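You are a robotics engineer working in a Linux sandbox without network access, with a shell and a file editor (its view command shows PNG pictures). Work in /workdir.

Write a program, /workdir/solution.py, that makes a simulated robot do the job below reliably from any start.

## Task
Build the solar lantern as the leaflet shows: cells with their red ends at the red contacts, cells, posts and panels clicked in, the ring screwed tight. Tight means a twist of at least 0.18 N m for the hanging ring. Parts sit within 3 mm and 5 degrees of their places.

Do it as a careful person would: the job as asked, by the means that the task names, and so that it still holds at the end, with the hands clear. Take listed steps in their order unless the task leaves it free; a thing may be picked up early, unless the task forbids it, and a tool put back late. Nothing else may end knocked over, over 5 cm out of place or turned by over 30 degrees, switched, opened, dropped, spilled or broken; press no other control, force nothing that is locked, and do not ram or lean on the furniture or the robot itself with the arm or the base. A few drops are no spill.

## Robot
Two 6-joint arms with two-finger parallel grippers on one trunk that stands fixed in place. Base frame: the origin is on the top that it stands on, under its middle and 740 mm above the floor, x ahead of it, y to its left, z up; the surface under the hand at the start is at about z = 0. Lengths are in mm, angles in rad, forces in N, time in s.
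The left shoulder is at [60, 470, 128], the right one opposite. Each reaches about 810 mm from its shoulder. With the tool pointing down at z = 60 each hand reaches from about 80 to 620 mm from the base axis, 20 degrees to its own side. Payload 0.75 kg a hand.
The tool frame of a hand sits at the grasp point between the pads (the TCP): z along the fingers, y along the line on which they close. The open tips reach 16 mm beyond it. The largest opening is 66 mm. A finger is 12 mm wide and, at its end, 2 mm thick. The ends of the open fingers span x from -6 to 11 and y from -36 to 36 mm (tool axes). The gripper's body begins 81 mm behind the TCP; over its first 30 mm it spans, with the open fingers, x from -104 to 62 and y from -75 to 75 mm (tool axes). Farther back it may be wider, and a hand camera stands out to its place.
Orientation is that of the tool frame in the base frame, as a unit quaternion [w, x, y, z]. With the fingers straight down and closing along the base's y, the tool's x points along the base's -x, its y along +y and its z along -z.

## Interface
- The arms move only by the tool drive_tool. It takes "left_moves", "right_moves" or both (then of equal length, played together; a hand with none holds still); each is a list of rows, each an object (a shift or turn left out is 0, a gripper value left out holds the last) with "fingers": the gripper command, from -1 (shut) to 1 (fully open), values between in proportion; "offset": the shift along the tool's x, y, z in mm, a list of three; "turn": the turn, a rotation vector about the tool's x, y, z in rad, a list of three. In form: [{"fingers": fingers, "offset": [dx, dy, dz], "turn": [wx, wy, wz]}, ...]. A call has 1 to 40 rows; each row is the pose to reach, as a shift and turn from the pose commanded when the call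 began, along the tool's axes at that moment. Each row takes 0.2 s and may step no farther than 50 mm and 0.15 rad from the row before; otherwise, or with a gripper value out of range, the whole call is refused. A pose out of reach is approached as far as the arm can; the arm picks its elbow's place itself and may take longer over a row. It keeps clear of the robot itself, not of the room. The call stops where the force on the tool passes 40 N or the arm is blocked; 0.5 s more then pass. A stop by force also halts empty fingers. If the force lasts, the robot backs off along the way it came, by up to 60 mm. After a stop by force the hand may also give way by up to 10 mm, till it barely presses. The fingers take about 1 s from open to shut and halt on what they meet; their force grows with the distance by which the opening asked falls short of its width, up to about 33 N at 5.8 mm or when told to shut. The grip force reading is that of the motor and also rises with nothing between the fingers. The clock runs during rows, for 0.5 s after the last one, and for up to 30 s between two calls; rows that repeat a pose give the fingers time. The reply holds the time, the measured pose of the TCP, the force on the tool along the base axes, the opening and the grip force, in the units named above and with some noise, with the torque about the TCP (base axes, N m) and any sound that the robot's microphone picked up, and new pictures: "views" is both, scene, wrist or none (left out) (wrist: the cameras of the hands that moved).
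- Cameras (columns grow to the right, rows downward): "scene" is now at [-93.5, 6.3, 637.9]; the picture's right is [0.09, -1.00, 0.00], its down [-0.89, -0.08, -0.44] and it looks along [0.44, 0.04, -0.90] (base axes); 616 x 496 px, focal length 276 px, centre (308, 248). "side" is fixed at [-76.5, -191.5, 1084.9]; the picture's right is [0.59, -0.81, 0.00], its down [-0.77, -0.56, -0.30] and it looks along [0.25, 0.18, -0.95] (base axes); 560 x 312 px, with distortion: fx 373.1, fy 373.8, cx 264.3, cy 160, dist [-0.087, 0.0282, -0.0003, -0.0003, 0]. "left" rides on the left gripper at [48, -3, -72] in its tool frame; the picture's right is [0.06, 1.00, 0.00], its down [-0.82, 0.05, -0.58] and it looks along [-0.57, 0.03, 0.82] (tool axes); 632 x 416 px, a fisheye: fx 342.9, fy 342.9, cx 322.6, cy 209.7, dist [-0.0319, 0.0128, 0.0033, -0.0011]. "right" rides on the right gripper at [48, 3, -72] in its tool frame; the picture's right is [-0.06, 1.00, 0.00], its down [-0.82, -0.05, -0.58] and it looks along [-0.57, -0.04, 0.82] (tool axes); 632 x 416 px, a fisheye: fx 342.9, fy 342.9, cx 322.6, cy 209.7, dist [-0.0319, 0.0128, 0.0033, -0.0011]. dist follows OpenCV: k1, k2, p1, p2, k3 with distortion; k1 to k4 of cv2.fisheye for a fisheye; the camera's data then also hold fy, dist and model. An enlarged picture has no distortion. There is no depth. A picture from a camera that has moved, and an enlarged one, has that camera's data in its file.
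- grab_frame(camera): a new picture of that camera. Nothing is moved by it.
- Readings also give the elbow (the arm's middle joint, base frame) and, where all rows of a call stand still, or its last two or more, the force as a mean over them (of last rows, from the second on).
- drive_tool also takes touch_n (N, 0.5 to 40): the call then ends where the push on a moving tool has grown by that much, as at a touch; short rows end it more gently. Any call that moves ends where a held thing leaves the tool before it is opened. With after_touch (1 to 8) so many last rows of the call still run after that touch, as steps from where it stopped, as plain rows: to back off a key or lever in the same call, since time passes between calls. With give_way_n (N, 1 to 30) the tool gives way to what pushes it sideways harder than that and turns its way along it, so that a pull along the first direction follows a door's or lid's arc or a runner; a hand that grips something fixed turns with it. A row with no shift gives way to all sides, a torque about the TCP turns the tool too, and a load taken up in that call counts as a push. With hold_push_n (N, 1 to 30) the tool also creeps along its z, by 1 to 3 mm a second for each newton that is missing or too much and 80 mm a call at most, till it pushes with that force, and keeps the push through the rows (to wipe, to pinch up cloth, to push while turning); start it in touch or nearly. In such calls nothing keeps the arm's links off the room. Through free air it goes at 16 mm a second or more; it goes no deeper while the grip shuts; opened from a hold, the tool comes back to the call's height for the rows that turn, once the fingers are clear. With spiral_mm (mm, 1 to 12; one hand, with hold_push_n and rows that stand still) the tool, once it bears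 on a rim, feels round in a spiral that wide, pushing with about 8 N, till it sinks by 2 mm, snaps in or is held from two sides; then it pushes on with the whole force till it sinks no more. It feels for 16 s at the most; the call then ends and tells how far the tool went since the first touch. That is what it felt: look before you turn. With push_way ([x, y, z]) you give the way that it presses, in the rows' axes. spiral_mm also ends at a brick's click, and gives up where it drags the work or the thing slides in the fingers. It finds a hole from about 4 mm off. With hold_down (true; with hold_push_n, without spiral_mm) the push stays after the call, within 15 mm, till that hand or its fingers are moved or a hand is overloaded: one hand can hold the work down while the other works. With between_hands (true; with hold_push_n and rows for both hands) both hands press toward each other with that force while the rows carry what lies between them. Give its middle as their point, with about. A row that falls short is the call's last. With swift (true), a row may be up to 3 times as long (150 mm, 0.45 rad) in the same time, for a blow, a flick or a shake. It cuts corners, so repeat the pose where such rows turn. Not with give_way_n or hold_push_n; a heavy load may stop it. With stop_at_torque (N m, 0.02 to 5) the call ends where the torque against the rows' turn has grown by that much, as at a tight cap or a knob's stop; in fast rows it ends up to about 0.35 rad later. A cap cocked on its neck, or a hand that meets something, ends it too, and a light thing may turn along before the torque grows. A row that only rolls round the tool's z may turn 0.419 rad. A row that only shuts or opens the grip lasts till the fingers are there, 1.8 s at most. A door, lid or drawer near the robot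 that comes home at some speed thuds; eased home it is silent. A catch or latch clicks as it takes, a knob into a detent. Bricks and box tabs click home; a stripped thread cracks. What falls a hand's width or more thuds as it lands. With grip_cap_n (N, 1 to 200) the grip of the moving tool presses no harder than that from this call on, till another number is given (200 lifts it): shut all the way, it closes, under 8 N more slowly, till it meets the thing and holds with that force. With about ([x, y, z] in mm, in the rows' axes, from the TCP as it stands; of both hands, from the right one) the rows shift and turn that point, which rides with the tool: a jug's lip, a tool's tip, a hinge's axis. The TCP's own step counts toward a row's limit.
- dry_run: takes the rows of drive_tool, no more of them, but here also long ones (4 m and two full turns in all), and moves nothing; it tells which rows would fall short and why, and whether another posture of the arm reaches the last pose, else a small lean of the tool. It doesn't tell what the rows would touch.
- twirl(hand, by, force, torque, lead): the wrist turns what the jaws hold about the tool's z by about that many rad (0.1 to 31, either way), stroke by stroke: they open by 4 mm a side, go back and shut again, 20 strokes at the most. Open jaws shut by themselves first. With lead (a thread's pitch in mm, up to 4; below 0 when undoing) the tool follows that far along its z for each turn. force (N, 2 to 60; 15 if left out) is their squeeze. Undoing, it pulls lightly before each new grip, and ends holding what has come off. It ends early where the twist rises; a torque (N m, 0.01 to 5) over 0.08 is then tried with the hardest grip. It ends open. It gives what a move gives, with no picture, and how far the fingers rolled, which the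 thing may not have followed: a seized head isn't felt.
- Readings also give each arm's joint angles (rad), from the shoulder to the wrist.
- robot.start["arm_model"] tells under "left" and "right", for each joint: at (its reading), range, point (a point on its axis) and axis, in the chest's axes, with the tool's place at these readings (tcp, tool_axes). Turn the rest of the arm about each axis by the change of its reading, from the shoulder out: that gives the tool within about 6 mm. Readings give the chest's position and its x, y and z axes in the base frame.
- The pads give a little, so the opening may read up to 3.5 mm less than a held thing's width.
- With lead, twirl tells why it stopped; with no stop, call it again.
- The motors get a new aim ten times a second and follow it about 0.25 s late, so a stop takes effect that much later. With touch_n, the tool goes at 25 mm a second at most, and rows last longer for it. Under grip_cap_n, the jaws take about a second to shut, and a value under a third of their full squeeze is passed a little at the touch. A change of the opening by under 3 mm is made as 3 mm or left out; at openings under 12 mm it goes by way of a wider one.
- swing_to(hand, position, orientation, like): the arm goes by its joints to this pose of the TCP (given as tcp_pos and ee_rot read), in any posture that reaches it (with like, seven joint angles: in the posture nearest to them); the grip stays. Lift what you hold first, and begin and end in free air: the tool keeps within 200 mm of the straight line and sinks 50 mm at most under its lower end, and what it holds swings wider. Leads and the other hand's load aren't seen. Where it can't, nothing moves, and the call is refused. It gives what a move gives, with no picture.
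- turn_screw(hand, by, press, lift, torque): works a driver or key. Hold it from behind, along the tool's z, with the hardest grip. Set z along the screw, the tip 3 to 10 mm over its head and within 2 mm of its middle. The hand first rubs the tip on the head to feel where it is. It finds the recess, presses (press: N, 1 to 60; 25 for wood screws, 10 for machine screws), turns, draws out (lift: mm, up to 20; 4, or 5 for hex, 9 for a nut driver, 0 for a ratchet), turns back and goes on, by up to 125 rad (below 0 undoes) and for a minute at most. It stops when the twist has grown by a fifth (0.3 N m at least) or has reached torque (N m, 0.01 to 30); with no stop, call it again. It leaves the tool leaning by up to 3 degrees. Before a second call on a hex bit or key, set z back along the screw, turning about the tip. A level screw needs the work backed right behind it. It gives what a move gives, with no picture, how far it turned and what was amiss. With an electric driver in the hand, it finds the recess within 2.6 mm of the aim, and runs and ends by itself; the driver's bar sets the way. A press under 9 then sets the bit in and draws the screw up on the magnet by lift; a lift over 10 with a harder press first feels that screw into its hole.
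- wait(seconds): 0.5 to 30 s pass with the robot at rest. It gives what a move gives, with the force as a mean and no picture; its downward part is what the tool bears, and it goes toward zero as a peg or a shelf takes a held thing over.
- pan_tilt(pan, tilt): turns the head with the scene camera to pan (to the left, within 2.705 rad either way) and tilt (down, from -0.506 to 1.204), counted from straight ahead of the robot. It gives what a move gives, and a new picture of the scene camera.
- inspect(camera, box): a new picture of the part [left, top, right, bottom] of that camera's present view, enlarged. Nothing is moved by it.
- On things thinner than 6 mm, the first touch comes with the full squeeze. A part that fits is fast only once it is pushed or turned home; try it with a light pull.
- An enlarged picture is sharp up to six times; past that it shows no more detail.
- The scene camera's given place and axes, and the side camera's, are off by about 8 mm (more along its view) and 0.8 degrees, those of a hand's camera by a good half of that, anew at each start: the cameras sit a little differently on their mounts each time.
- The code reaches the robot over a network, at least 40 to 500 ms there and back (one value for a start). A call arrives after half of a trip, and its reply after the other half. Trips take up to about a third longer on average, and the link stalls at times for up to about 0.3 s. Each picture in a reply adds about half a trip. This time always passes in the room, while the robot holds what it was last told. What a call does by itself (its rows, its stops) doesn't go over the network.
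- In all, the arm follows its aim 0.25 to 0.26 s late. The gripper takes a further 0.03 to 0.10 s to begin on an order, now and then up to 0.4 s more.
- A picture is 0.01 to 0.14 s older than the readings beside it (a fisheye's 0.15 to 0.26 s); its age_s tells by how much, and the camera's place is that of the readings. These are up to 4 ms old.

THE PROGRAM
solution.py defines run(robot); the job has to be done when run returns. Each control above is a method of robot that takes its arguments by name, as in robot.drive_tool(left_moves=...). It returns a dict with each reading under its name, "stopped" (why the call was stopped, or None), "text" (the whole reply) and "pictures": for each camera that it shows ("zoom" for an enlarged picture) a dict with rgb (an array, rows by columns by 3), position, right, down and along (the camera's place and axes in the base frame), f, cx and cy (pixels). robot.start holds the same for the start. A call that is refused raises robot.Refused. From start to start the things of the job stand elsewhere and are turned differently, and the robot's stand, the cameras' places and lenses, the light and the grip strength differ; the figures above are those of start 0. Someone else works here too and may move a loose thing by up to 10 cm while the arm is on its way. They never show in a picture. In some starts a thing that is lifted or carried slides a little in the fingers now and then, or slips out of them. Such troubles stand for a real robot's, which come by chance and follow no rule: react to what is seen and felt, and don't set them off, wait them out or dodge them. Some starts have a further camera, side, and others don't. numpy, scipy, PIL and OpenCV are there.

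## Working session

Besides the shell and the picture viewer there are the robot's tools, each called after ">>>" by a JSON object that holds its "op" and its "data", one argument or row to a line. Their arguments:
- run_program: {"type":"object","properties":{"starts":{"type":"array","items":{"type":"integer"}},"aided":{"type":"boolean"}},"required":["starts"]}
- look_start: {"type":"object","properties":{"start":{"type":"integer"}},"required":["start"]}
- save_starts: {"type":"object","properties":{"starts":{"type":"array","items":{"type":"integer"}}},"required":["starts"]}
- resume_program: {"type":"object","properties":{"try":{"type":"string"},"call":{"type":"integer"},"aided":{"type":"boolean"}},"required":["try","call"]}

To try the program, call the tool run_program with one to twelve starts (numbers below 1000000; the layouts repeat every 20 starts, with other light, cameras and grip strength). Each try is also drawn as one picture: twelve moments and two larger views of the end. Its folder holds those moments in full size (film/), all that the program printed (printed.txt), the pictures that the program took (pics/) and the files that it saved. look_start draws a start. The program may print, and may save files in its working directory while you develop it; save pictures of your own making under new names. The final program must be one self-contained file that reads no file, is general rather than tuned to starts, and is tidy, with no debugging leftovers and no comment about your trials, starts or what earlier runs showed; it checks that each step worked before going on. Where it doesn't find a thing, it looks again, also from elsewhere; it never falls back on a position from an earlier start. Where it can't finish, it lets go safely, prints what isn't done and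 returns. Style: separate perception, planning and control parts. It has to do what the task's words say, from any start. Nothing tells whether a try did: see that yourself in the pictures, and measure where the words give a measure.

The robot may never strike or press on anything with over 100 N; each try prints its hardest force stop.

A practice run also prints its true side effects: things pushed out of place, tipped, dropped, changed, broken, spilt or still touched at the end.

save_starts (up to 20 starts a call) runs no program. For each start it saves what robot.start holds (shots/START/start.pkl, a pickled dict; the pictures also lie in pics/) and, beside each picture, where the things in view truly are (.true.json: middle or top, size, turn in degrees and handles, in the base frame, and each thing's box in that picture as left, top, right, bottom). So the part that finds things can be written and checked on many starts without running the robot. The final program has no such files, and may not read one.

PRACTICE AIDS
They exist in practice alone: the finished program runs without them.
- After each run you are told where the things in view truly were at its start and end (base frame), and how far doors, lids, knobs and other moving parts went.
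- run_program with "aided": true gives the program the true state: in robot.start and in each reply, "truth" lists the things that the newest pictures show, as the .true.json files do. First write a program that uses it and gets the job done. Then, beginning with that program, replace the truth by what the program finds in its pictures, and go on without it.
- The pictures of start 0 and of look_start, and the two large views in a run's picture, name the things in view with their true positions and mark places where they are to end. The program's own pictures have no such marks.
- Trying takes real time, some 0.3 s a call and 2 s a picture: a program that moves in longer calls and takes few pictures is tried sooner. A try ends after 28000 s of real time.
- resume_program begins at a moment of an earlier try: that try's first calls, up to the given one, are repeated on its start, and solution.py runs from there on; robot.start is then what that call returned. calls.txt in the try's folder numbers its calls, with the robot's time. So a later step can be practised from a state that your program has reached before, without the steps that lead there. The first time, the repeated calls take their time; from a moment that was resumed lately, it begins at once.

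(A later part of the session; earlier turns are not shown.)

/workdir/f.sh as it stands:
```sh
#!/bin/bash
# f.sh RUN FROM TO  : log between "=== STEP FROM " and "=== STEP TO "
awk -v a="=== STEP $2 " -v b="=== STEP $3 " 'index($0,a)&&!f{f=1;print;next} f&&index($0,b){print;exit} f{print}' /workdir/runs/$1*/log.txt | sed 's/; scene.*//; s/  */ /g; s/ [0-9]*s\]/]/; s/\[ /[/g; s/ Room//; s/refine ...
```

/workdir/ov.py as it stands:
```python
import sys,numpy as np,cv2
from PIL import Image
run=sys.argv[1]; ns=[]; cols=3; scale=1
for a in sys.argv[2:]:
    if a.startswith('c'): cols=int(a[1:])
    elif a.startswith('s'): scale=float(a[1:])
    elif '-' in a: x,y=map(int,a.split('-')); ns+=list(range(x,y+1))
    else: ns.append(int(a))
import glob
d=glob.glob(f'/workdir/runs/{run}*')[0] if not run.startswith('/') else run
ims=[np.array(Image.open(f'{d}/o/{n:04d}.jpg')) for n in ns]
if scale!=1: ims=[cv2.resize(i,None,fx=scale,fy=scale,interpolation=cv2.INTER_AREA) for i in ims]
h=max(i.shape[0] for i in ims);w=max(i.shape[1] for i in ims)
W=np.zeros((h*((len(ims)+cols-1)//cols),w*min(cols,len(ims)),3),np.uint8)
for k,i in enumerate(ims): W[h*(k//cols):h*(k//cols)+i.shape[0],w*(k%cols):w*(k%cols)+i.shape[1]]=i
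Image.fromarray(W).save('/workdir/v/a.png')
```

>>> {"op": "run_program", "data": {
  "starts": [53,54,55,56],
  "aided": true
}}

```text
start 53: the program ran to its end; ended at 2616 s after 1462 calls; force stops 0; side effects: none; picture: runs/040_start53/film.png
truly, at the start (base frame, mm): lantern base middle [201.0, 8.0, 80.0], turned -106.0 degrees; lantern deck middle [105.0, -210.0, 22.0], turned -90.0 degrees; led column middle [255.0, -330.0, 36.0], turned -90.0 degrees; mirror cone middle [195.0, -330.0, 15.0], turned -90.0 degrees; wide frosted pane middle [208.0, 335.0, 50.0], turned -87.0 degrees; narrow frosted pane middle [213.0, 225.0, 50.0], turned -87.0 degrees; wide frosted pane middle [268.0, 338.0, 50.0], turned -87.0 degrees; narrow frosted pane middle [273.0, 228.0, 50.0], turned -87.0 degrees; lantern roof middle [230.0, -210.0, 20.0], turned -90.0 degrees; red seal middle [130.0, -330.0, 12.0], turned -90.0 degrees; lantern cell middle [47.0, 327.0, 20.0], turned -87.0 degrees; lantern cell middle [52.0, 217.0, 20.0], turned -87.0 degrees; corner post middle [126.0, 351.0, 55.0], turned -87.0 degrees; corner post middle [128.0, 301.0, 55.0], turned -87.0 degrees; corner post middle [131.0, 251.0, 55.0], turned -87.0 degrees; corner post middle [133.0, 201.0, 55.0], turned -87.0 degrees
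truly, at the end (base frame, mm): lantern base middle [204.0, 27.0, 80.0], turned -109.0 degrees; lantern deck middle [205.0, 27.0, 38.0], turned -109.0 degrees; led column middle [206.0, 27.0, 80.0], turned 161.0 degrees; mirror cone middle [206.0, 27.0, 115.0], turned -8.0 degrees; wide frosted pane middle [239.0, 15.0, 81.0], turned -109.0 degrees; narrow frosted pane middle [190.0, -17.0, 81.0], turned -19.0 degrees; wide frosted pane middle [171.0, 39.0, 81.0], turned -109.0 degrees; narrow frosted pane middle [220.0, 71.0, 81.0], turned -19.0 degrees; lantern roof middle [206.0, 27.0, 130.0], turned -109.0 degrees; red seal middle [205.0, 26.0, 146.0], turned 146.0 degrees; lantern cell middle [225.0, 20.0, 16.0], turned -109.0 degrees; lantern cell middle [186.0, 33.0, 16.0], turned -109.0 degrees; corner post middle [186.0, 82.0, 77.0], turned -109.0 degrees; corner post middle [254.0, 59.0, 78.0], turned -110.0 degrees; corner post middle [156.0, -5.0, 78.0], turned -109.0 degrees; corner post middle [225.0, -28.0, 78.0], turned -19.0 degrees
Step 1: the cell slipped out of the fingers.
Step 2: the cell is not where it was seen.
Step 3: the deck slipped out of the fingers.
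Step 5: the mirror cone slipped out of the fingers.
Step 11: the wide pane doesn't enter.
Step 11: the wide pane doesn't enter.
Step 14: the roof slipped out of the fingers.
Step 15: the seal slipped out of the fingers.
Step 17: the solar panel slipped out of the fingers.
Step 18: the solar panel slipped out of the fingers.
Step 18: the solar panel is not where it was seen.
Step 18: the solar panel is not where it was seen.
Step 18: the solar panel is not where it was seen.
Step 18: the solar panel is not where it was seen.
Step 18: the solar panel is not where it was seen.
Step 18: the solar panel is not where it was seen.
Step 18: the solar panel is not where it was seen.
done 17 unheard 0

start 54: the program ran to its end; ended at 514 s after 303 calls; force stops 0; side effects: none; picture: runs/040_start54/film.png
truly, at the start (base frame, mm): lantern base middle [211.0, 7.0, 80.0], turned -71.0 degrees; lantern deck middle [105.0, -210.0, 22.0], turned -90.0 degrees; led column middle [255.0, -330.0, 36.0], turned -90.0 degrees; mirror cone middle [195.0, -330.0, 15.0], turned -90.0 degrees; wide frosted pane middle [196.0, 340.0, 50.0], turned -89.0 degrees; narrow frosted pane middle [197.0, 230.0, 50.0], turned -89.0 degrees; wide frosted pane middle [256.0, 341.0, 50.0], turned -89.0 degrees; narrow frosted pane middle [257.0, 231.0, 50.0], turned -89.0 degrees; lantern roof middle [230.0, -210.0, 20.0], turned -90.0 degrees; red seal middle [130.0, -330.0, 12.0], turned -90.0 degrees; lantern cell middle [34.0, 338.0, 20.0], turned -89.0 degrees; lantern cell middle [36.0, 228.0, 20.0], turned -89.0 degrees; corner post middle [114.0, 359.0, 55.0], turned -89.0 degrees; corner post middle [115.0, 309.0, 55.0], turned -89.0 degrees; corner post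 middle [115.0, 259.0, 55.0], turned -89.0 degrees; corner post middle [116.0, 209.0, 55.0], turned -89.0 degrees
truly, at the end (base frame, mm): lantern base middle [196.0, 32.0, 80.0], turned -70.0 degrees; lantern deck middle [105.0, -210.0, 22.0], turned -90.0 degrees; led column middle [255.0, -330.0, 36.0], turned -90.0 degrees; mirror cone middle [195.0, -330.0, 15.0], turned -90.0 degrees; wide frosted pane middle [192.0, 337.0, 49.0], turned -88.0 degrees; narrow frosted pane middle [196.0, 227.0, 49.0], turned -88.0 degrees; wide frosted pane middle [251.0, 339.0, 49.0], turned -88.0 degrees; narrow frosted pane middle [255.0, 229.0, 49.0], turned -88.0 degrees; lantern roof middle [230.0, -210.0, 20.0], turned -90.0 degrees; red seal middle [130.0, -330.0, 12.0], turned -90.0 degrees; lantern cell middle [82.0, -77.0, 9.0], turned -9.0 degrees; lantern cell middle [217.0, 39.0, 15.0], turned -70.0 degrees; corner post middle [113.0, 354.0, 55.0], turned -88.0 degrees; corner post middle [115.0, 304.0, 55.0], turned -88.0 degrees; corner post middle [117.0, 254.0, 55.0], turned -88.0 degrees; corner post middle [119.0, 204.0, 55.0], turned -88.0 degrees
Step 1: the cell slipped out of the fingers.
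Step 2: the cell slipped out of the fingers.
Step 2: the grip missed the cell.
Step 2: the grip missed the cell.
Step 2: the grip missed the cell.
Step 2: the grip missed the cell.
Step 2: the cell can't be fitted as it is held.
Step 2: the arm was at the end of its reach.
Step 2: the cell can't be fitted as it is held.
done 1 unheard 0

start 55: the program ran to its end; ended at 1013 s after 481 calls; force stops 0; side effects: none; picture: runs/040_start55/film.png
truly, at the start (base frame, mm): lantern base middle [192.0, 44.0, 80.0], turned -107.0 degrees; lantern deck middle [105.0, -210.0, 22.0], turned -90.0 degrees; led column middle [255.0, -330.0, 36.0], turned -90.0 degrees; mirror cone middle [195.0, -330.0, 15.0], turned -90.0 degrees; wide frosted pane middle [205.0, 338.0, 50.0], turned -91.0 degrees; narrow frosted pane middle [203.0, 228.0, 50.0], turned -91.0 degrees; wide frosted pane middle [265.0, 336.0, 50.0], turned -91.0 degrees; narrow frosted pane middle [263.0, 226.0, 50.0], turned -91.0 degrees; lantern roof middle [230.0, -210.0, 20.0], turned -90.0 degrees; red seal middle [130.0, -330.0, 12.0], turned -90.0 degrees; lantern cell middle [44.0, 342.0, 20.0], turned -91.0 degrees; lantern cell middle [41.0, 232.0, 20.0], turned -91.0 degrees; corner post middle [125.0, 360.0, 55.0], turned -91.0 degrees; corner post middle [123.0, 310.0, 55.0], turned -91.0 degrees; corner post middle [122.0, 260.0, 55.0], turned -91.0 degrees; corner post middle [121.0, 210.0, 55.0], turned -91.0 degrees
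truly, at the end (base frame, mm): lantern base middle [205.0, 22.0, 80.0], turned -109.0 degrees; lantern deck middle [206.0, 22.0, 38.0], turned -109.0 degrees; led column middle [206.0, 21.0, 80.0], turned 161.0 degrees; mirror cone middle [231.0, -174.0, 26.0], turned -142.0 degrees; wide frosted pane middle [208.0, 338.0, 49.0], turned -92.0 degrees; narrow frosted pane middle [204.0, 228.0, 49.0], turned -92.0 degrees; wide frosted pane middle [268.0, 336.0, 49.0], turned -92.0 degrees; narrow frosted pane middle [264.0, 227.0, 50.0], turned -92.0 degrees; lantern roof middle [230.0, -210.0, 20.0], turned -90.0 degrees; red seal middle [130.0, -330.0, 12.0], turned -90.0 degrees; lantern cell middle [186.0, 29.0, 15.0], turned -108.0 degrees; lantern cell middle [226.0, 15.0, 15.0], turned -109.0 degrees; corner post middle [126.0, 360.0, 55.0], turned -92.0 degrees; corner post middle [124.0, 310.0, 55.0], turned -91.0 degrees; corner post middle [123.0, 260.0, 55.0], turned -91.0 degrees; corner post middle [122.0, 210.0, 55.0], turned -92.0 degrees
Step 1: the left arm's sightings don't agree.
Step 2: the cell slipped out of the fingers.
Step 2: the grip missed the cell.
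Step 2: the grip missed the cell.
Step 2: the grip missed the cell.
Step 3: the deck slipped out of the fingers.
Step 5: the mirror cone slipped out of the fingers.
Step 5: there is no way to take the mirror cone to its seat.
Step 5: there is no way to take the mirror cone to its seat.
Step 5: there is no way to take the mirror cone to its seat.
Step 5: there is no way to take the mirror cone to its seat.
Step 5: there is no way to take the mirror cone to its seat.
Step 5: there is no way to take the mirror cone to its seat.
Step 5: there is no way to take the mirror cone to its seat.
done 4 unheard 0

start 56: the program ran to its end; ended at 1894 s after 1278 calls; force stops 0; side effects: none; picture: runs/040_start56/film.png
truly, at the start (base frame, mm): lantern base middle [233.0, 6.0, 80.0], turned -106.0 degrees; lantern deck middle [105.0, -210.0, 22.0], turned -90.0 degrees; led column middle [255.0, -330.0, 36.0], turned -90.0 degrees; mirror cone middle [195.0, -330.0, 15.0], turned -90.0 degrees; wide frosted pane middle [200.0, 332.0, 50.0], turned -89.0 degrees; narrow frosted pane middle [201.0, 222.0, 50.0], turned -89.0 degrees; wide frosted pane middle [260.0, 333.0, 50.0], turned -89.0 degrees; narrow frosted pane middle [261.0, 223.0, 50.0], turned -89.0 degrees; lantern roof middle [230.0, -210.0, 20.0], turned -90.0 degrees; red seal middle [130.0, -330.0, 12.0], turned -90.0 degrees; lantern cell middle [39.0, 330.0, 20.0], turned -89.0 degrees; lantern cell middle [40.0, 220.0, 20.0], turned -89.0 degrees; corner post middle [119.0, 351.0, 55.0], turned -89.0 degrees; corner post middle [119.0, 301.0, 55.0], turned -89.0 degrees; corner post middle [120.0, 251.0, 55.0], turned -89.0 degrees; corner post middle [120.0, 201.0, 55.0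], turned -89.0 degrees
truly, at the end (base frame, mm): lantern base middle [212.0, 19.0, 80.0], turned -109.0 degrees; lantern deck middle [213.0, 19.0, 38.0], turned -109.0 degrees; led column middle [213.0, 19.0, 80.0], turned 161.0 degrees; mirror cone middle [213.0, 19.0, 115.0], turned -35.0 degrees; wide frosted pane middle [247.0, 8.0, 81.0], turned -109.0 degrees; narrow frosted pane middle [198.0, -25.0, 81.0], turned -18.0 degrees; wide frosted pane middle [179.0, 31.0, 81.0], turned -109.0 degrees; narrow frosted pane middle [228.0, 63.0, 81.0], turned -19.0 degrees; lantern roof middle [213.0, 19.0, 130.0], turned -109.0 degrees; red seal middle [214.0, 19.0, 146.0], turned 91.0 degrees; lantern cell middle [193.0, 26.0, 15.0], turned -109.0 degrees; lantern cell middle [233.0, 12.0, 16.0], turned -109.0 degrees; corner post middle [194.0, 74.0, 77.0], turned -109.0 degrees; corner post middle [262.0, 51.0, 77.0], turned -109.0 degrees; corner post middle [164.0, -13.0, 78.0], turned -18.0 degrees; corner post middle [233.0, -36.0, 78.0], turned -109.0 degrees
Step 1: the cell slipped out of the fingers.
Step 2: the cell slipped out of the fingers.
Step 3: the deck slipped out of the fingers.
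Step 5: the mirror cone slipped out of the fingers.
Step 14: the roof slipped out of the fingers.
Step 15: the seal slipped out of the fingers.
Step 17: the solar panel slipped out of the fingers.
Step 18: the solar panel slipped out of the fingers.
done 18 unheard 0
```

```bash
cd /workdir; grep -a "DROP\|LANDED" runs/040*/log.txt | sed 's/runs.040_start//; s/.log.txt//; s/  */ /g' | cut -c1-260
```

```text
53:[126 257s] DROP cell row 9 (58.7,183.7,198.9 y-89.5 l4.8)
53:[134 264s] LANDED [([47.0, 327.0, 20.0], -87.0, 0, [11.0, 29.0]), ([44.0, 210.0, 21.0], -63.0, 38, [4.0, 38.0])] seen ['(45.5,327.5,20.0 y-87.1 l0.0)', '(45.5,327.5,20.1 y-86.9 l0.0)']
53:[260 513s] DROP deck row 8 (159.1,-104.0,132.7 y78.5 l0.5)
53:[268 522s] LANDED [([136.0, -150.0, 25.0], -96.0, 5, [8.0, 43.0])] seen ['(136.0,-150.1,11.8 y83.3 l2.6)']
53:[368 691s] DROP mirror cone row 10 (228.6,-225.6,75.9 y-65.8 l6.8)
53:[376 699s] LANDED [([222.0, -261.0, 27.0], -49.0, 6, [17.0, 37.0])] seen ['(227.9,-266.2,8.1 y-0.5 l0.1)']
53:[948 1626s] DROP roof row 3 (226.7,-210.5,86.4 y-89.7 l0.4)
53:[956 1633s] LANDED [([226.0, -212.0, 20.0], -90.0, 0, [8.0, 31.0])] seen ['(227.7,-211.2,8.0 y-89.6 l0.0)']
53:[1016 1728s] DROP seal row 5 (151.2,-277.9,52.8 y-94.0 l6.1)
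53:[1024 1735s] LANDED [([137.0, -316.0, 12.0], -75.0, 0, [8.0, 16.0])] seen ['(136.1,-316.5,7.9 y-0.5 l0.0)']
53:[1286 2257s] DROP solar panel row 9 (21.7,-189.3,214.6 y-89.9 l0.6)
53:[1294 2265s] LANDED [] seen ['(20.8,-308.9,16.2 y-89.8 l0.3)', '(22.7,-176.3,16.5 y-82.0 l0.2)']
53:[1358 2387s] DROP solar panel row 14 (14.1,-276.2,245.3 y69.8 l3.6)
53:[1367 2399s] LANDED [] seen []
54:[131 226s] DROP cell row 8 (45.0,213.9,192.8 y-88.2 l3.9)
54:[139 233s] LANDED [([34.0, 338.0, 20.0], -89.0, 0, [11.0, 29.0]), ([36.0, 233.0, 20.0], -89.0, 45, [7.0, 33.0])] seen ['(41.6,336.2,20.0 y-89.5 l0.1)', '(42.4,231.2,20.0 y-89.2 l0.1)']
54:[199 329s] DROP cell row 6 (42.0,298.9,150.5 y-88.0 l2.8)
54:[207 336s] LANDED [([35.0, 329.0, 19.0], -88.0, 23, [5.0, 33.0]), ([217.0, 39.0, 15.0], -70.0, 49, [2.0, 28.0])] seen ['(42.1,327.7,19.3 y-87.5 l0.6)']
55:[219 408s] DROP cell row 5 (47.4,269.9,105.9 y-94.3 l3.2)
55:[227 416s] LANDED [([43.0, 329.0, 19.0], -87.0, 68, [5.0, 33.0]), ([226.0, 15.0, 15.0], -109.0, 5, [5.0, 25.0])] seen ['(44.4,330.4,19.5 y-86.3 l0.4)']
55:[339 611s] DROP deck row 5 (139.1,-143.6,90.8 y81.3 l0.3)
55:[347 619s] LANDED [([130.0, -163.0, 22.0], -97.0, 0, [8.0, 36.0])] seen ['(130.7,-161.0,8.4 y82.8 l0.3)']
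55:[448 776s] DROP mirror cone row 13 (226.7,-131.5,119.1 y139.7 l7.6)
55:[456 783s] LANDED [([231.0, -174.0, 26.0], -142.0, 3, [18.0, 35.0])] seen ['(339.0,178.0,8.0 y-0.5 l0.0)']
56:[128 223s] DROP cell row 3 (40.6,216.5,99.4 y-88.8 l4.5)
56:[136 230s] LANDED [([39.0, 330.0, 20.0], -89.0, 0, [11.0, 29.0]), ([40.0, 220.0, 20.0], -89.0, 14, [9.0, 31.0])] seen ['(39.5,216.0,20.0 y-89.3 l0.0)', '(38.8,330.4,20.0 y-89.2 l0.1)']
56:[191 311s] DROP cell row 12 (81.7,133.2,124.7 y-97.3 l1.8)
56:[199 318s] LANDED [([98.0, 192.0, 17.0], -89.0, 139, [5.0, 30.0]), ([225.0, 21.0, 16.0], -105.0, 23, [3.0, 29.0])] seen ['(97.8,191.0,19.7 y-88.2 l0.1)']
56:[254 400s] DROP deck row 12 (185.1,-45.7,166.2 y75.1 l0.4)
56:[262 408s] LANDED [([171.0, -93.0, 21.0], -104.0, 7, [-1.0, 44.0])] seen ['(172.1,-93.7,8.4 y77.4 l2.0)']
56:[362 547s] DROP mirror cone row 10 (228.9,-226.6,76.1 y-66.5 l6.6)
56:[370 554s] LANDED [([222.0, -261.0, 27.0], -46.0, 7, [17.0, 37.0])] seen ['(229.5,-265.9,8.1 y-0.5 l0.1)']
56:[744 1044s] DROP roof row 9 (243.8,-139.5,157.8 y-92.5 l0.4)
56:[752 1050s] LANDED [([238.0, -201.0, 20.0], -90.0, 0, [8.0, 31.0])] seen ['(239.5,-201.0,7.8 y-89.8 l0.2)']
56:[810 1126s] DROP seal row 5 (155.1,-278.7,52.9 y-93.6 l5.3)
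56:[818 1132s] LANDED [([139.0, -315.0, 12.0], -71.0, 0, [8.0, 16.0])] seen ['(141.0,-315.4,7.9 y-0.5 l0.0)']
56:[1081 1581s] DROP solar panel row 11 (44.5,-158.7,224.5 y-92.4 l0.3)
56:[1089 1588s] LANDED [] seen ['(23.3,-309.3,16.1 y-89.8 l0.1)', '(20.4,-182.4,16.2 y-93.8 l0.1)']
56:[1190 1755s] DROP solar panel row 8 (24.0,-309.4,193.5 y89.3 l1.1)
56:[1199 1767s] LANDED [] seen ['(23.6,-309.8,16.0 y89.0 l0.0)']
```

```bash
cd /workdir && grep -a "end call" runs/040*/log.txt; W=200 ./f.sh 040_start54 1r1 1r8 "confirm\|withdraw\|> " | head -90
```

```text
runs/040_start53/log.txt:[1462 2616s] end call 1462 real 2241
runs/040_start54/log.txt:[303 514s] end call 303 real 385
runs/040_start55/log.txt:[481 783s] end call 481 real 1267
runs/040_start56/log.txt:[1278 1894s] end call 1278 real 1731
[200] === STEP 1r1 call 200
[202] < travel (340.0,423.1,240.0 y170.5 l180.0) miss [1.51 0.7 0.94][0.03 -0.16 0.02] F[-5.2 1. -3.8] w0.0
[206] found 1 of 1 [85, 86, 87] cell(42.1,327.7,19.3 y-87.5 l0.6)
[207] LANDED [([35.0, 329.0, 19.0], -88.0, 23, [5.0, 33.0]), ([217.0, 39.0, 15.0], -70.0, 49, [2.0, 28.0])] seen ['(42.1,327.7,19.3 y-87.5 l0.6)']
[207] === STEP 1 call 207 real 267 setbacks 1
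[208] < travel (39.9,292.5,72.3 y94.1 l157.3) miss [0.12 -0.64 0.21][0.06 0.02 0.02] F[-0.2 -0.6 3. ] w0.0
[212] < locate 3.57 
[214] < slide (39.8,299.8,48.3 y93.8 l158.6) miss [0.01 -0.31 -0.21][-0.04 0.03 -0.1 ] F[0. -1.5 3.4] w30.0
[215] < slide (40.9,307.0,29.7 y93.8 l158.6) miss [-0.81 -0.35 -0.56][-0.06 0.08 0.17] F[-0.9 -1. 3.1] w30.0
[216] ! grasp the grip missed the cell
[216] ! take the grip missed the cell
[216] ! fetch the grip missed the cell
[216] ! install the grip missed the cell
[216] === STEP 1r2 call 216
[218] < slide (38.6,296.1,56.9 y93.9 l158.6) miss [-0.47 1.06 -0.23][0.16 0.07 0.02] F[-0.1 -0.7 -5. ] w30.8
[219] < travel (340.0,423.1,240.0 y170.5 l180.0) miss [0.83 0.77 1.39][-0.13 -0.45 -0.04] F[-5.5 0.3 -3.9] w30.8
[223] found 0 of 0 [91, 92, 93] 
[223] === STEP 1 call 223 real 283 setbacks 2
[224] < travel (34.9,290.6,71.2 y95.4 l157.6) miss [0.52 0.34 0.27][0.21 0.03 0.05] F[0.1 -1.4 3. ] w30.8
[228] < locate 0.49 
[230] < slide (37.8,300.2,49.0 y95.3 l158.8) miss [0.33 0.78 -0.78][0.16 0.08 -0.1 ] F[-0.4 -3.1 1.1] w30.0
[231] < slide (40.2,307.0,30.4 y95.3 l158.8) miss [-0.03 0.43 0.55][-0.14 -0.06 0. ] F[-1.6 -1. 3.1] w30.0
[232] ! grasp the grip missed the cell
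[232] ! take the grip missed the cell
[232] ! fetch the grip missed the cell
[232] ! install the grip missed the cell
[232] === STEP 1r3 call 232
[234] < slide (36.7,297.3,58.2 y95.5 l158.8) miss [0.11 1.04 0.48][0.15 0.14 -0.02] F[1.1 0.7 -4.4] w31.3
[235] < travel (340.0,423.1,240.0 y170.5 l180.0) miss [0.96 0.28 0.28][0.17 -0.16 -0.07] F[-4.8 -0.9 -3.7] w31.3
[239] found 0 of 0 [97, 98, 99] 
[239] === STEP 1 call 239 real 300 setbacks 3
[240] < travel (34.8,291.6,72.3 y95.3 l158.8) miss [-0.9 0.34 0.85][-0.18 0.08 -0.19] F[0.3 -0.7 3.5] w31.3
[244] < locate 0.53 
[246] < slide (38.0,300.7,49.6 y95.2 l159.3) miss [-0.22 -0.49 -0.32][0.06 0.01 -0.07] F[-0.5 -0.8 2.2] w30.0
[247] < slide (40.4,307.4,30.9 y95.2 l159.3) miss [-0.24 0.07 -0.04][0.13 -0.14 -0.09] F[-0.1 -1.3 3.2] w30.0
[248] ! grasp the grip missed the cell
[248] ! take the grip missed the cell
[248] ! fetch the grip missed the cell
[248] ! install the grip missed the cell
[248] === STEP 1r4 call 248
[250] < slide (37.1,298.3,58.1 y95.4 l159.2) miss [0.15 1.23 -0.05][0.18 -0.15 -0.04] F[0.6 -0.1 -3.6] w31.3
[251] < travel (340.0,423.1,240.0 y170.5 l180.0) miss [0.51 1.06 0.63][0.03 -0.29 0.16] F[-5.1 -0.7 -3.1] w31.3
[255] found 0 of 0 [103, 104, 105] 
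[255] === STEP 1 call 255 real 316 setbacks 4
[256] < travel (35.0,292.4,73.0 y95.2 l159.3) miss [0.13 1.16 -0.01][-0.07 0.1 -0.19] F[0.9 -2.1 2.7] w31.3
[260] < locate 0.26 
[262] < slide (38.0,300.8,49.9 y95.0 l159.7) miss [-0.13 -0.31 0.26][0.07 0.07 -0.03] F[1.2 -1.1 3.2] w30.0
[263] < slide (40.5,307.3,31.1 y95.0 l159.7) miss [-0.68 -0.29 0.82][0.13 -0.07 0.04] F[-1.8 -0.6 2.2] w30.0
[264] ! grasp the grip missed the cell
[264] ! take the grip missed the cell
[264] ! fetch the grip missed the cell
[264] ! install the grip missed the cell
[264] === STEP 1r5 call 264
[266] < slide (36.9,297.3,59.5 y95.1 l159.7) miss [0.48 1.08 -0.17][0.23 0.16 0.28] F[1.4 0.4 -4.3] w31.1
[267] < travel (340.0,423.1,240.0 y170.5 l180.0) miss [-0.19 1.34 0.3 ][0.05 -0.08 0.37] F[-5.4 0.3 -2.8] w31.1
[271] found 0 of 0 [109, 110, 111] 
[271] === STEP 1 call 271 real 333 setbacks 5
[272] < travel (35.0,292.7,73.3 y95.0 l159.7) miss [-0.78 -0.03 -0.48][0.16 0.03 -0. ] F[0. -1.9 1.8] w31.1
[276] < locate 0.23 
[278] < slide (38.0,301.0,50.2 y95.1 l160.0) miss [-0.34 0.46 -0.22][0.12 -0.07 -0.13] F[-1.3 0. 3. ] w30.0
[279] < slide (40.5,307.4,31.4 y95.1 l160.0) miss [-0.21 -0.35 -1.71][0.18 -0.26 0. ] F[-0.4 -2. 3.2] w30.0
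[280] < slide (40.5,307.4,31.4 y95.1 l160.0) miss [1.21 0.8 -0.41][0.14 -0.07 0.39] F[-0.7 -5.6 -2. ] w30.0
[281] < slide (40.5,307.4,31.4 y95.1 l160.0) miss [-0.5 1.23 -0.41][0.22 -0.11 -0.08] F[2.5 3.3 -0.7] w30.0
[283] < slide (38.0,312.4,42.8 y94.8 l169.1) miss [0.39 0.62 -1.62][0.46 0.03 -0.21] F[-1. -5.3 -4.5] w18.4
[284] < slide (38.2,304.9,42.8 y94.8 l169.1) miss [-0.61 1.56 -1.04][0.41 -0.04 -0.11] F[-0.5 4.7 -5.6] w18.4
[285] < slide (38.2,304.9,62.8 y94.9 l159.6) miss [0.45 -0.33 0.35][-0.22 -0.06 0.03] F[1.3 4.3 -2.3] w16.7
[288] < fetch left 
[288] ! insert the cell can't be fitted as it is held
[288] ! install the cell can't be fitted as it is held
[288] === STEP 1r6 call 288
[288] < resting_place (90.0,60.0,9.0 y-85.8 l4.0) 
[289] < travel (91.5,47.4,32.2 y92.7 l168.7) miss [-0.37 -0.51 1.73][-0.23 -0.13 -0.03] F[-0.3 8.7 1. ] w16.7 load(-66.8,-96.4,19.3 y-15.6 l4.1)
[290] CALL drive_tool None ["left hand out of reach, approached as far as the arm can: row 1 (row 1: the arm would meet the robot's body; short by 9.0 mm and 0.017 rad)"]
[290] ! slide the arm was at the end of its reach
[290] ! set_down the arm was at the end of its reach
[290] ! carry the arm was at the end of its reach
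[290] ! put_away the arm was at the end of its reach
[290] ! recover the arm was at the end of its reach
[290] === STEP 1r7 call 290
[292] < travel (340.0,423.1,240.0 y170.5 l180.0) miss [-0.8 1.22 -0.32][0.08 0.05 0.03] F[4.7 -1.8 0.3] w16.7
[293] === STEP 1 call 293 real 369 setbacks 7
[293] ! insert the cell can't be fitted as it is held
[293] ! install the cell can't be fitted as it is held
[293] < resting_place (90.0,-80.0,9.0 y-8.7 l4.0) 
[295] < travel (102.6,-81.3,32.2 y169.8 l168.7) miss [-0. 0.08 1.48][-0.29 -0.17 0.31] F[-0.2 0.1 2.7] w16.7 load(64.5,-143.3,19.1 y61.8 l4.3)
[296] < slide (102.6,-81.3,25.2 y169.8 l168.7) miss [-0.03 -0.34 -0.25][0. -0.15 0.18] F[0.7 -0.5 2.4] w16.7 load(64.8,-143.5,10.4 y61.7 l4.1)
[297] < slide (102.6,-81.3,19.2 y169.8 l168.7) miss [0.28 -1.1 2.71][-0.27 -0.08 -0. ] F[0.6 -3.7 6.1] w16.7 load(65.7,-143.5,7.4 y61.5 l4.3)
[298] < relax F[0.3 -8.1 -0.8] w16.7 load(65.1,-143.5,7.4 y61.5 l4.2)
[300] < slide (110.2,-80.3,61.3 y169.8 l168.6) miss [0.25 -1.84 4.9 ][-0.79 -0.04 -0.21] F[1.3 -8.5 -2.5] w20.8
[302] < travel (340.0,423.1,240.0 y170.5 l180.0) miss [0.1 0.65 0.82][0.02 -0.06 -0.02] F[6.9 -1.7 2.7] w42.7
```

```bash
cd /workdir && grep -a "truth:\|cal \[" runs/040_start54/log.txt runs/040_start55/log.txt | cut -c1-900; python3 ov.py 040_start54 85-90 c3 s0.6
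```

```text
runs/040_start54/log.txt:[95 160s] cal [0.3  0.3  0.43 1.65 1.61 1.36 1.7  0.9  0.84 1.42 0.76 0.67 0.93 0.55 0.94 0.79 1.37 0.97 0.99 0.55]
runs/040_start54/log.txt:[95 160s] truth: deck [ 4.93 -2.45  0.02] y-0.2; roof [ 4.97 -3.09  2.27] y-0.2; base [ 6.6  -2.72  1.  ] y0.2; narrow pane [ 8.15 -1.91 -0.59] y-0.6; wide pane [ 9.14 -0.43 -0.62] y-0.7; narrow pane [ 7.52 -1.43 -0.54] y-0.5; wide pane [ 7.7  -1.34 -0.55] y-0.6; seal [ 4.51 -2.68 -0.11] y-0.5; cell [ 6.59 -1.29 -0.03] y-0.8; cell [ 7.58 -1.19  0.05] y-0.5; post [ 7.95 -1.29  0.21] y-0.5; LED column [ 4.08 -3.15 -0.22] y-1.8; mirror cone [ 4.08 -2.82  0.07] y-0.5; post [ 7.95 -1.21  0.29] y-1.8; post [ 7.36 -1.47  0.27] y-0.3; post [ 7.29 -1.52  0.27] y-0.1
runs/040_start55/log.txt:[58 106s] cal [0.41 0.25 0.14 1.14 0.91]
runs/040_start55/log.txt:[140 264s] cal [0.9  0.44 0.59 0.57 2.35 1.32 0.97 1.29 0.91 1.1  0.84 1.38 0.89 1.01 0.93 1.16 0.9  1.03 1.14]
runs/040_start55/log.txt:[140 264s] truth: deck [0.87 1.87 0.02] y-0.2; roof [0.66 1.68 2.27] y-0.1; base [1.77 1.85 1.  ] y-0.2; wide pane [ 3.23  2.73 -0.55] y-0.7; narrow pane [ 2.04  2.5  -0.56] y-0.5; narrow pane [ 1.53  1.79 -0.57] y-0.6; wide pane [ 3.46  3.49 -0.66] y-0.9; seal [ 0.45  1.75 -0.06] y-0.5; cell [ 1.97  1.42 -0.19] y-0.7; cell [ 2.1   1.56 -0.12] y-0.4; mirror cone [0.3  1.81 0.04] y-0.5; post [2.19 1.58 0.32] y-0.9; LED column [ 0.27  1.82 -0.13] y-0.6; post [1.58 1.27 0.28] y-1.0; post [1.82 1.67 0.33] y-0.9; post [2.21 1.3  0.31] y1.0
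```

View /workdir/v/a.png

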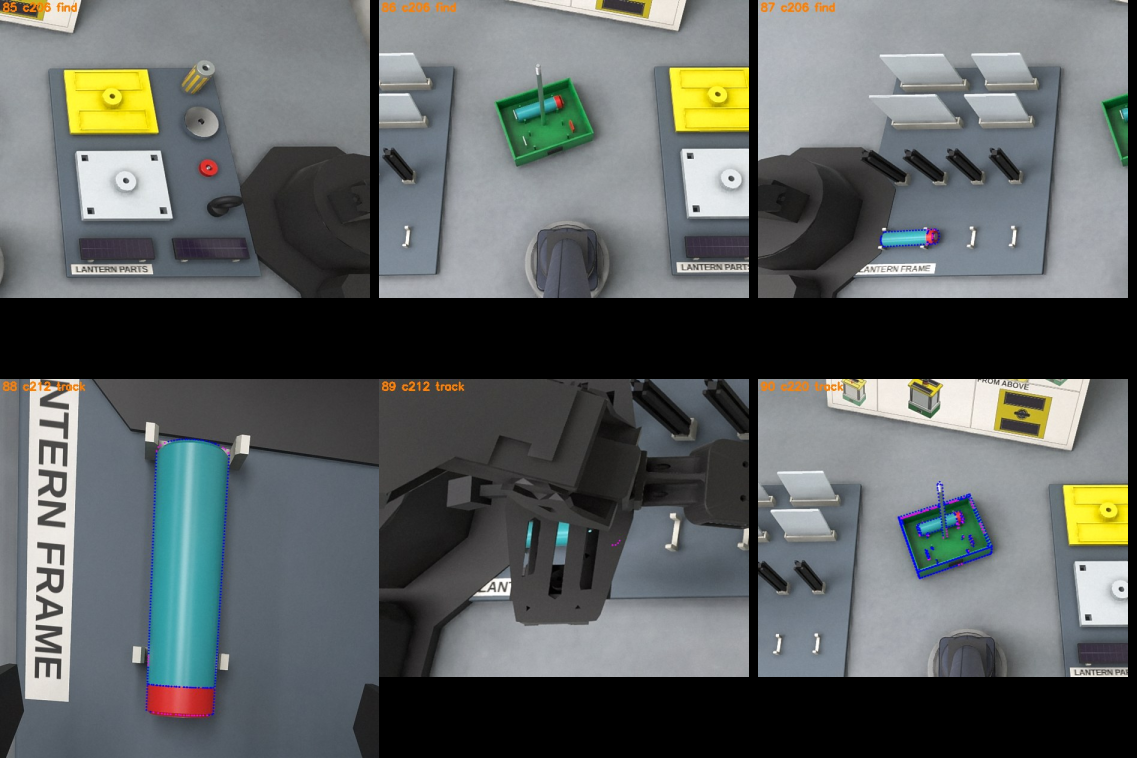

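```bash
cd /workdir && W=220 ./f.sh 040_start53 17r1 17r3 "withdraw" | head -50; W=220 ./f.sh 040_start55 4r1 4r2 "withdraw" | head -20
```

```text
[1359] === STEP 17r1 call 1359
[1359] > recover
[1362] < travel (340.0,-423.1,240.0 y-170.5 l180.0) miss [1.4 1.03 0.4 ][-0.1 -0.17 0.25] F[-5. -0.6 -1.4] w0.0
[1362] > find_lantern
[1363] track roof [393] 0.75/658 | 0.75/659 | 0.75/659 => 1.0 -0.6 0.2 |-0.1 -0.0 -0.1
[1363] > survey
[1366] confirm solar panel 0.12
[1366] found 0 of 1 [394, 395, 396] 
[1367] LANDED [] seen []
[1368] confirm solar panel 0.00
[1368] confirm solar panel 0.00
[1368] confirm solar panel 0.00
[1368] confirm solar panel 0.00
[1368] confirm solar panel 0.01
[1368] confirm solar panel 0.01
[1368] confirm solar panel 0.01
[1368] confirm solar panel 0.01
[1368] confirm solar panel 0.01
[1368] confirm solar panel 0.01
[1368] confirm solar panel 0.00
[1368] confirm solar panel 0.00
[1368] confirm solar panel 0.00
[1368] confirm solar panel 0.00
[1368] confirm solar panel 0.00
[1368] confirm solar panel 0.00
[1368] confirm solar panel 0.00
[1368] confirm solar panel 0.00
[1368] === STEP 17 call 1368 real 2079 setbacks 1
[1368] > install solar panel (0.0,-31.0,128.8 y0.0 l0.0)
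[1368] > fetch solar panel (0.0,-31.0,128.8 y0.0 l0.0)
[1368] > search solar panel
[1371] found 1 of 1 [397] solar panel(352.9,271.4,16.0 y-30.9 l0.0)
[1371] > take solar panel Grasp
[1371] > grasp solar panel Grasp
[1372] < travel (319.8,291.2,78.3 y149.1 l170.0) miss [-2.29 1.79 -3.81][0.53 0.92 -0.46] F[-3. 2.9 0.4] w0.0
[1373] > locate left solar panel
[1376] track solar panel [398, 399] 0.04/13 0.02/4 | 0.15/58 0.03/6 | 0.03/10 0.08/7 | 0.04/15 0.02/4 WIDE => -1.2 18.5 -3.1 |2.9 2.8 25.7
[1376] ! locate the solar panel is not where it was seen
[1376] ! grasp the solar panel is not where it was seen
[1376] ! take the solar panel is not where it was seen
[1376] ! fetch the solar panel is not where it was seen
[1376] ! install the solar panel is not where it was seen
[1376] === STEP 17r2 call 1376
[1376] > recover
[1377] < travel (340.0,422.9,240.0 y170.5 l180.0) miss [2.76 -0.19 0.54][-0.14 -0.04 -0.45] F[-0.5 0.2 -4.4] w65.6
[1377] > find_lantern
[1378] track roof [400] 0.74/658 | 0.74/655 | 0.74/659 => 0.1 -0.1 0.2 |-0.0 -0.0 -0.0
[1378] > survey
[1381] found 0 of 1 [401, 402, 403] 
[1382] confirm solar panel 0.00
[449] === STEP 4r1 call 449
[449] > recover
[451] < travel (340.0,-422.9,240.0 y-170.5 l180.0) miss [-0.33 -0.44 -1.22][-0.03 0.12 -0.34] F[-0.5 0.7 -3.2] w0.0
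[451] > find_lantern
[452] track base [176] 0.83/498 | 0.83/497 | 0.83/497 => 0.2 0.6 -0.5 |-0.0 0.2 0.0
[452] > survey
[455] confirm roof 0.71
[455] confirm wide pane 0.96
[455] confirm narrow pane 0.95
[455] confirm narrow pane 0.93
[455] confirm wide pane 0.94
[455] confirm solar panel 0.63
[455] confirm solar panel 0.89
[455] confirm seal 0.84
[455] confirm ring 0.80
[455] confirm mirror cone 0.08
[455] confirm post 0.67
[455] confirm post 0.65
[455] confirm post 0.60
[455] confirm post 0.65
```

```bash
cd /workdir && python3 ov.py 040_start53 394-397 c2 s0.85 && cp v/a.png v/b.png; python3 ov.py 040_start55 177-179 c3 s0.6
```

```text
(no output)
```

View /workdir/v/b.png

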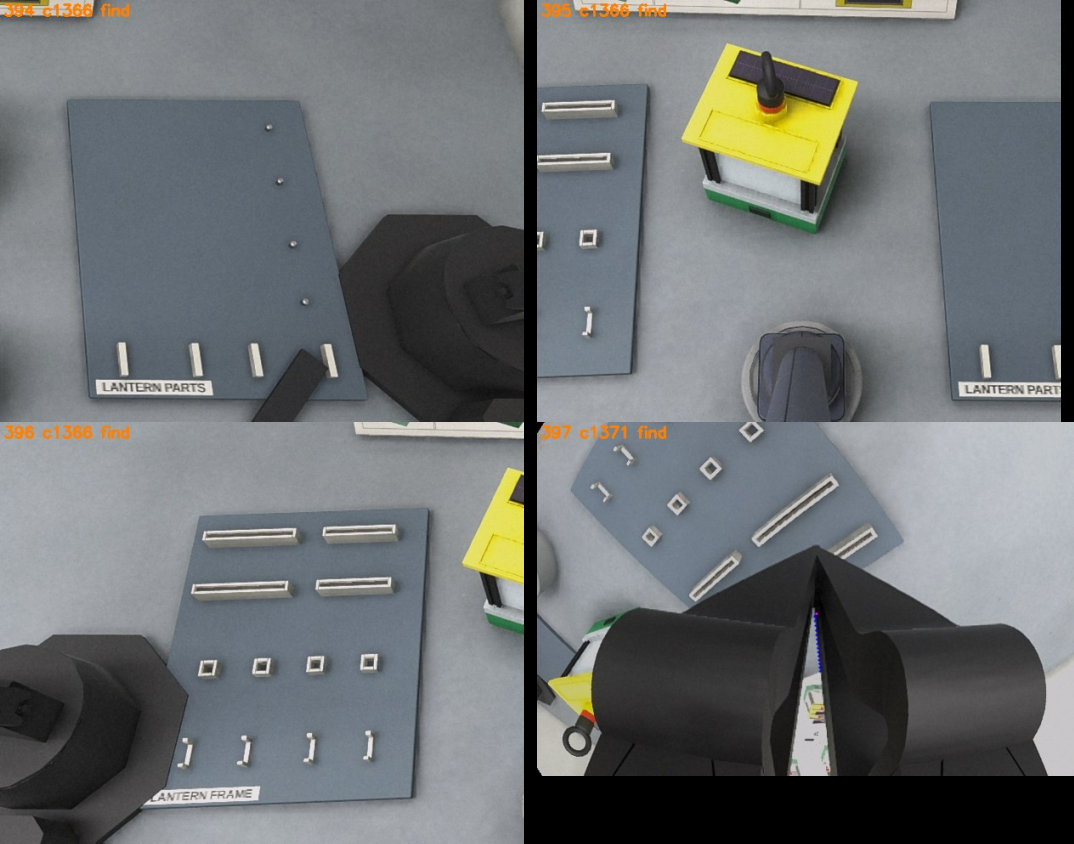

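View /workdir/v/a.png

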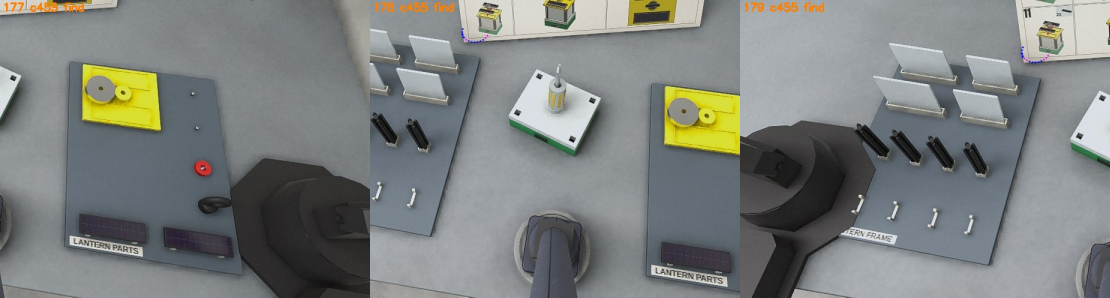

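```bash
cd /workdir && sed -n 1,223p src/a_geom.py | sed -n 1,130p; grep -a "> carry" runs/039*/log.txt runs/040*/log.txt | sed 's/.*start//; s/.log.txt//; s/  */ /g' | head -20
```

```text
import contextlib
import copy
import itertools
from dataclasses import dataclass, field

import cv2
import numpy as np
from scipy.ndimage import maximum_filter1d
from scipy.optimize import least_squares
from scipy.spatial.transform import Rotation

# ---------------------------------------------------------------- geometry


def rot(vector):
    return cv2.Rodrigues(np.array(vector, float))[0]


def rot_x(degrees):
    return rot([np.radians(degrees), 0, 0])


def rot_y(degrees):
    return rot([0, np.radians(degrees), 0])


def rot_z(degrees):
    return rot([0, 0, np.radians(degrees)])


def rotvec(matrix):
    return Rotation.from_matrix(matrix).as_rotvec()


def from_axes(x, y, z):
    """The rotation nearest to three rounded axes."""
    u, _, v = np.linalg.svd(np.array([x, y, z], float).T)
    return u @ v


def unit(v):
    v = np.asarray(v, float)
    return v / (np.linalg.norm(v, axis=-1, keepdims=True) + 1e-12)


def wrap(degrees, period=360.0):
    return (degrees + period / 2) % period - period / 2


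class Pose:
    """A rigid placement: a @ b chains two of them, a(points) maps points."""

    def __init__(self, p=(0, 0, 0), R=None):
        self.p = np.array(p, float)
        self.R = np.eye(3) if R is None else np.array(R, float)

    def __matmul__(self, other):
        return Pose(self.R @ other.p + self.p, self.R @ other.R)

    def __call__(self, points):
        return np.asarray(points, float) @ self.R.T + self.p

    def inv(self):
        return Pose(-self.R.T @ self.p, self.R.T)

    def shifted(self, shift):
        return Pose(self.p + shift, self.R)

    def raised(self, height):
        return self.shifted([0, 0, height])

    def nudged(self, twist):
        return self @ Pose(twist[:3], rot(twist[3:]))

    def twist_to(self, other):
        step = self.inv() @ other
        return np.r_[step.p, rotvec(step.R)]

    def toward(self, other, share):
        return self.nudged(self.twist_to(other) * share)

    @property
    def yaw(self):
        return np.degrees(np.arctan2(self.R[1, 0], self.R[0, 0]))

    @property
    def lean(self):
        return np.degrees(np.arccos(np.clip(self.R[2, 2], -1, 1)))


def flat(x, y, z=0.0, yaw=0.0):
    return Pose([x, y, z], rot_z(yaw))


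def gap(a, b):
    """Distance in mm and angle in degrees between two poses."""
    twist = a.twist_to(b)
    return np.linalg.norm(twist[:3]), np.degrees(np.linalg.norm(twist[3:]))


class Solid:
    """A convex solid lofted between two outlines with equally many corners.

    The edges of smooth sides and of soft rims show only against what lies behind them."""

    def __init__(self, lower, upper, paint, smooth=False, rims=(True, True), seen=True):
        n = len(lower)
        self.vertices = np.vstack([lower, upper]).astype(float)
        self.paint = paint
        lower, upper = self.vertices[:n], self.vertices[n:]
        nxt = np.roll(np.arange(n), -1)
        caps = [np.cross(ring - ring[0], ring[nxt] - ring[0]).sum(0) for ring in (lower, upper)]
        normals = unit(np.vstack([np.cross(upper[nxt] - lower, upper - lower[nxt])] + caps))
        anchors = np.vstack([lower, lower[:1], upper[:1]])
        outward = ((anchors - self.vertices.mean(0)) * normals).sum(1) > 0
        self.normals = np.where(outward[:, None], normals, -normals)
        self.offsets = (self.vertices @ self.normals.T).max(0)
        edges = []
        for i in range(n if seen else 0):
            edges.append((i, i + n, i, (i - 1) % n, smooth))
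            if rims[0]:
                edges.append((i, nxt[i], i, n, rims[0] == "soft"))
            if rims[1]:
                edges.append((i + n, nxt[i] + n, i, n + 1, rims[1] == "soft"))
        self.edges = np.array(edges, int).reshape(-1, 5)

    def skin(self):
        """Points along all edges, 3 mm apart at most."""
        lower, upper = np.split(self.vertices, 2)
        starts = np.vstack([lower, lower, upper])
40:[165 311s] > carry left (90.0,-80.0,9.0 y3.1 l0.0)
40:[767 1270s] > carry right (90.0,-80.0,0.0 y120.6 l0.0)
43:[707 1012s] > carry right (90.0,-80.0,0.0 y-94.4 l0.0)
44:[813 1330s] > carry right (90.0,-80.0,0.0 y-94.4 l0.0)
44:[839 1382s] > carry right (90.0,-80.0,0.0 y-94.4 l0.0)
44:[864 1425s] > carry right (90.0,-80.0,0.0 y-94.4 l0.0)
44:[889 1468s] > carry right (90.0,-80.0,0.0 y-94.4 l0.0)
44:[1105 1858s] > carry right (90.0,100.0,0.0 y9.3 l0.0)
44:[1134 1934s] > carry left (90.0,60.0,0.0 y94.2 l0.0)
44:[1410 2437s] > carry right (90.0,-80.0,0.0 y-94.4 l0.0)
48:[771 1212s] > carry right (90.0,-80.0,0.0 y-94.4 l0.0)
48:[808 1300s] > carry left (90.0,-80.0,0.0 y95.3 l0.0)
49:[217 403s] > carry left (90.0,-80.0,9.0 y3.1 l4.0)
49:[802 1310s] > carry right (90.0,-80.0,0.0 y50.6 l0.0)
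50:[748 1137s] > carry right (90.0,-80.0,0.0 y-94.4 l0.0)
51:[725 1226s] > carry right (90.0,-80.0,0.0 y-94.4 l0.0)
52:[749 1202s] > carry right (90.0,-80.0,0.0 y-94.4 l0.0)
53:[149 310s] > carry left (90.0,-80.0,9.0 y3.1 l0.0)
53:[1074 1827s] > carry right (90.0,-60.0,0.0 y50.8 l0.0)
54:[288 470s] > carry left (90.0,60.0,9.0 y-85.8 l4.0)
```

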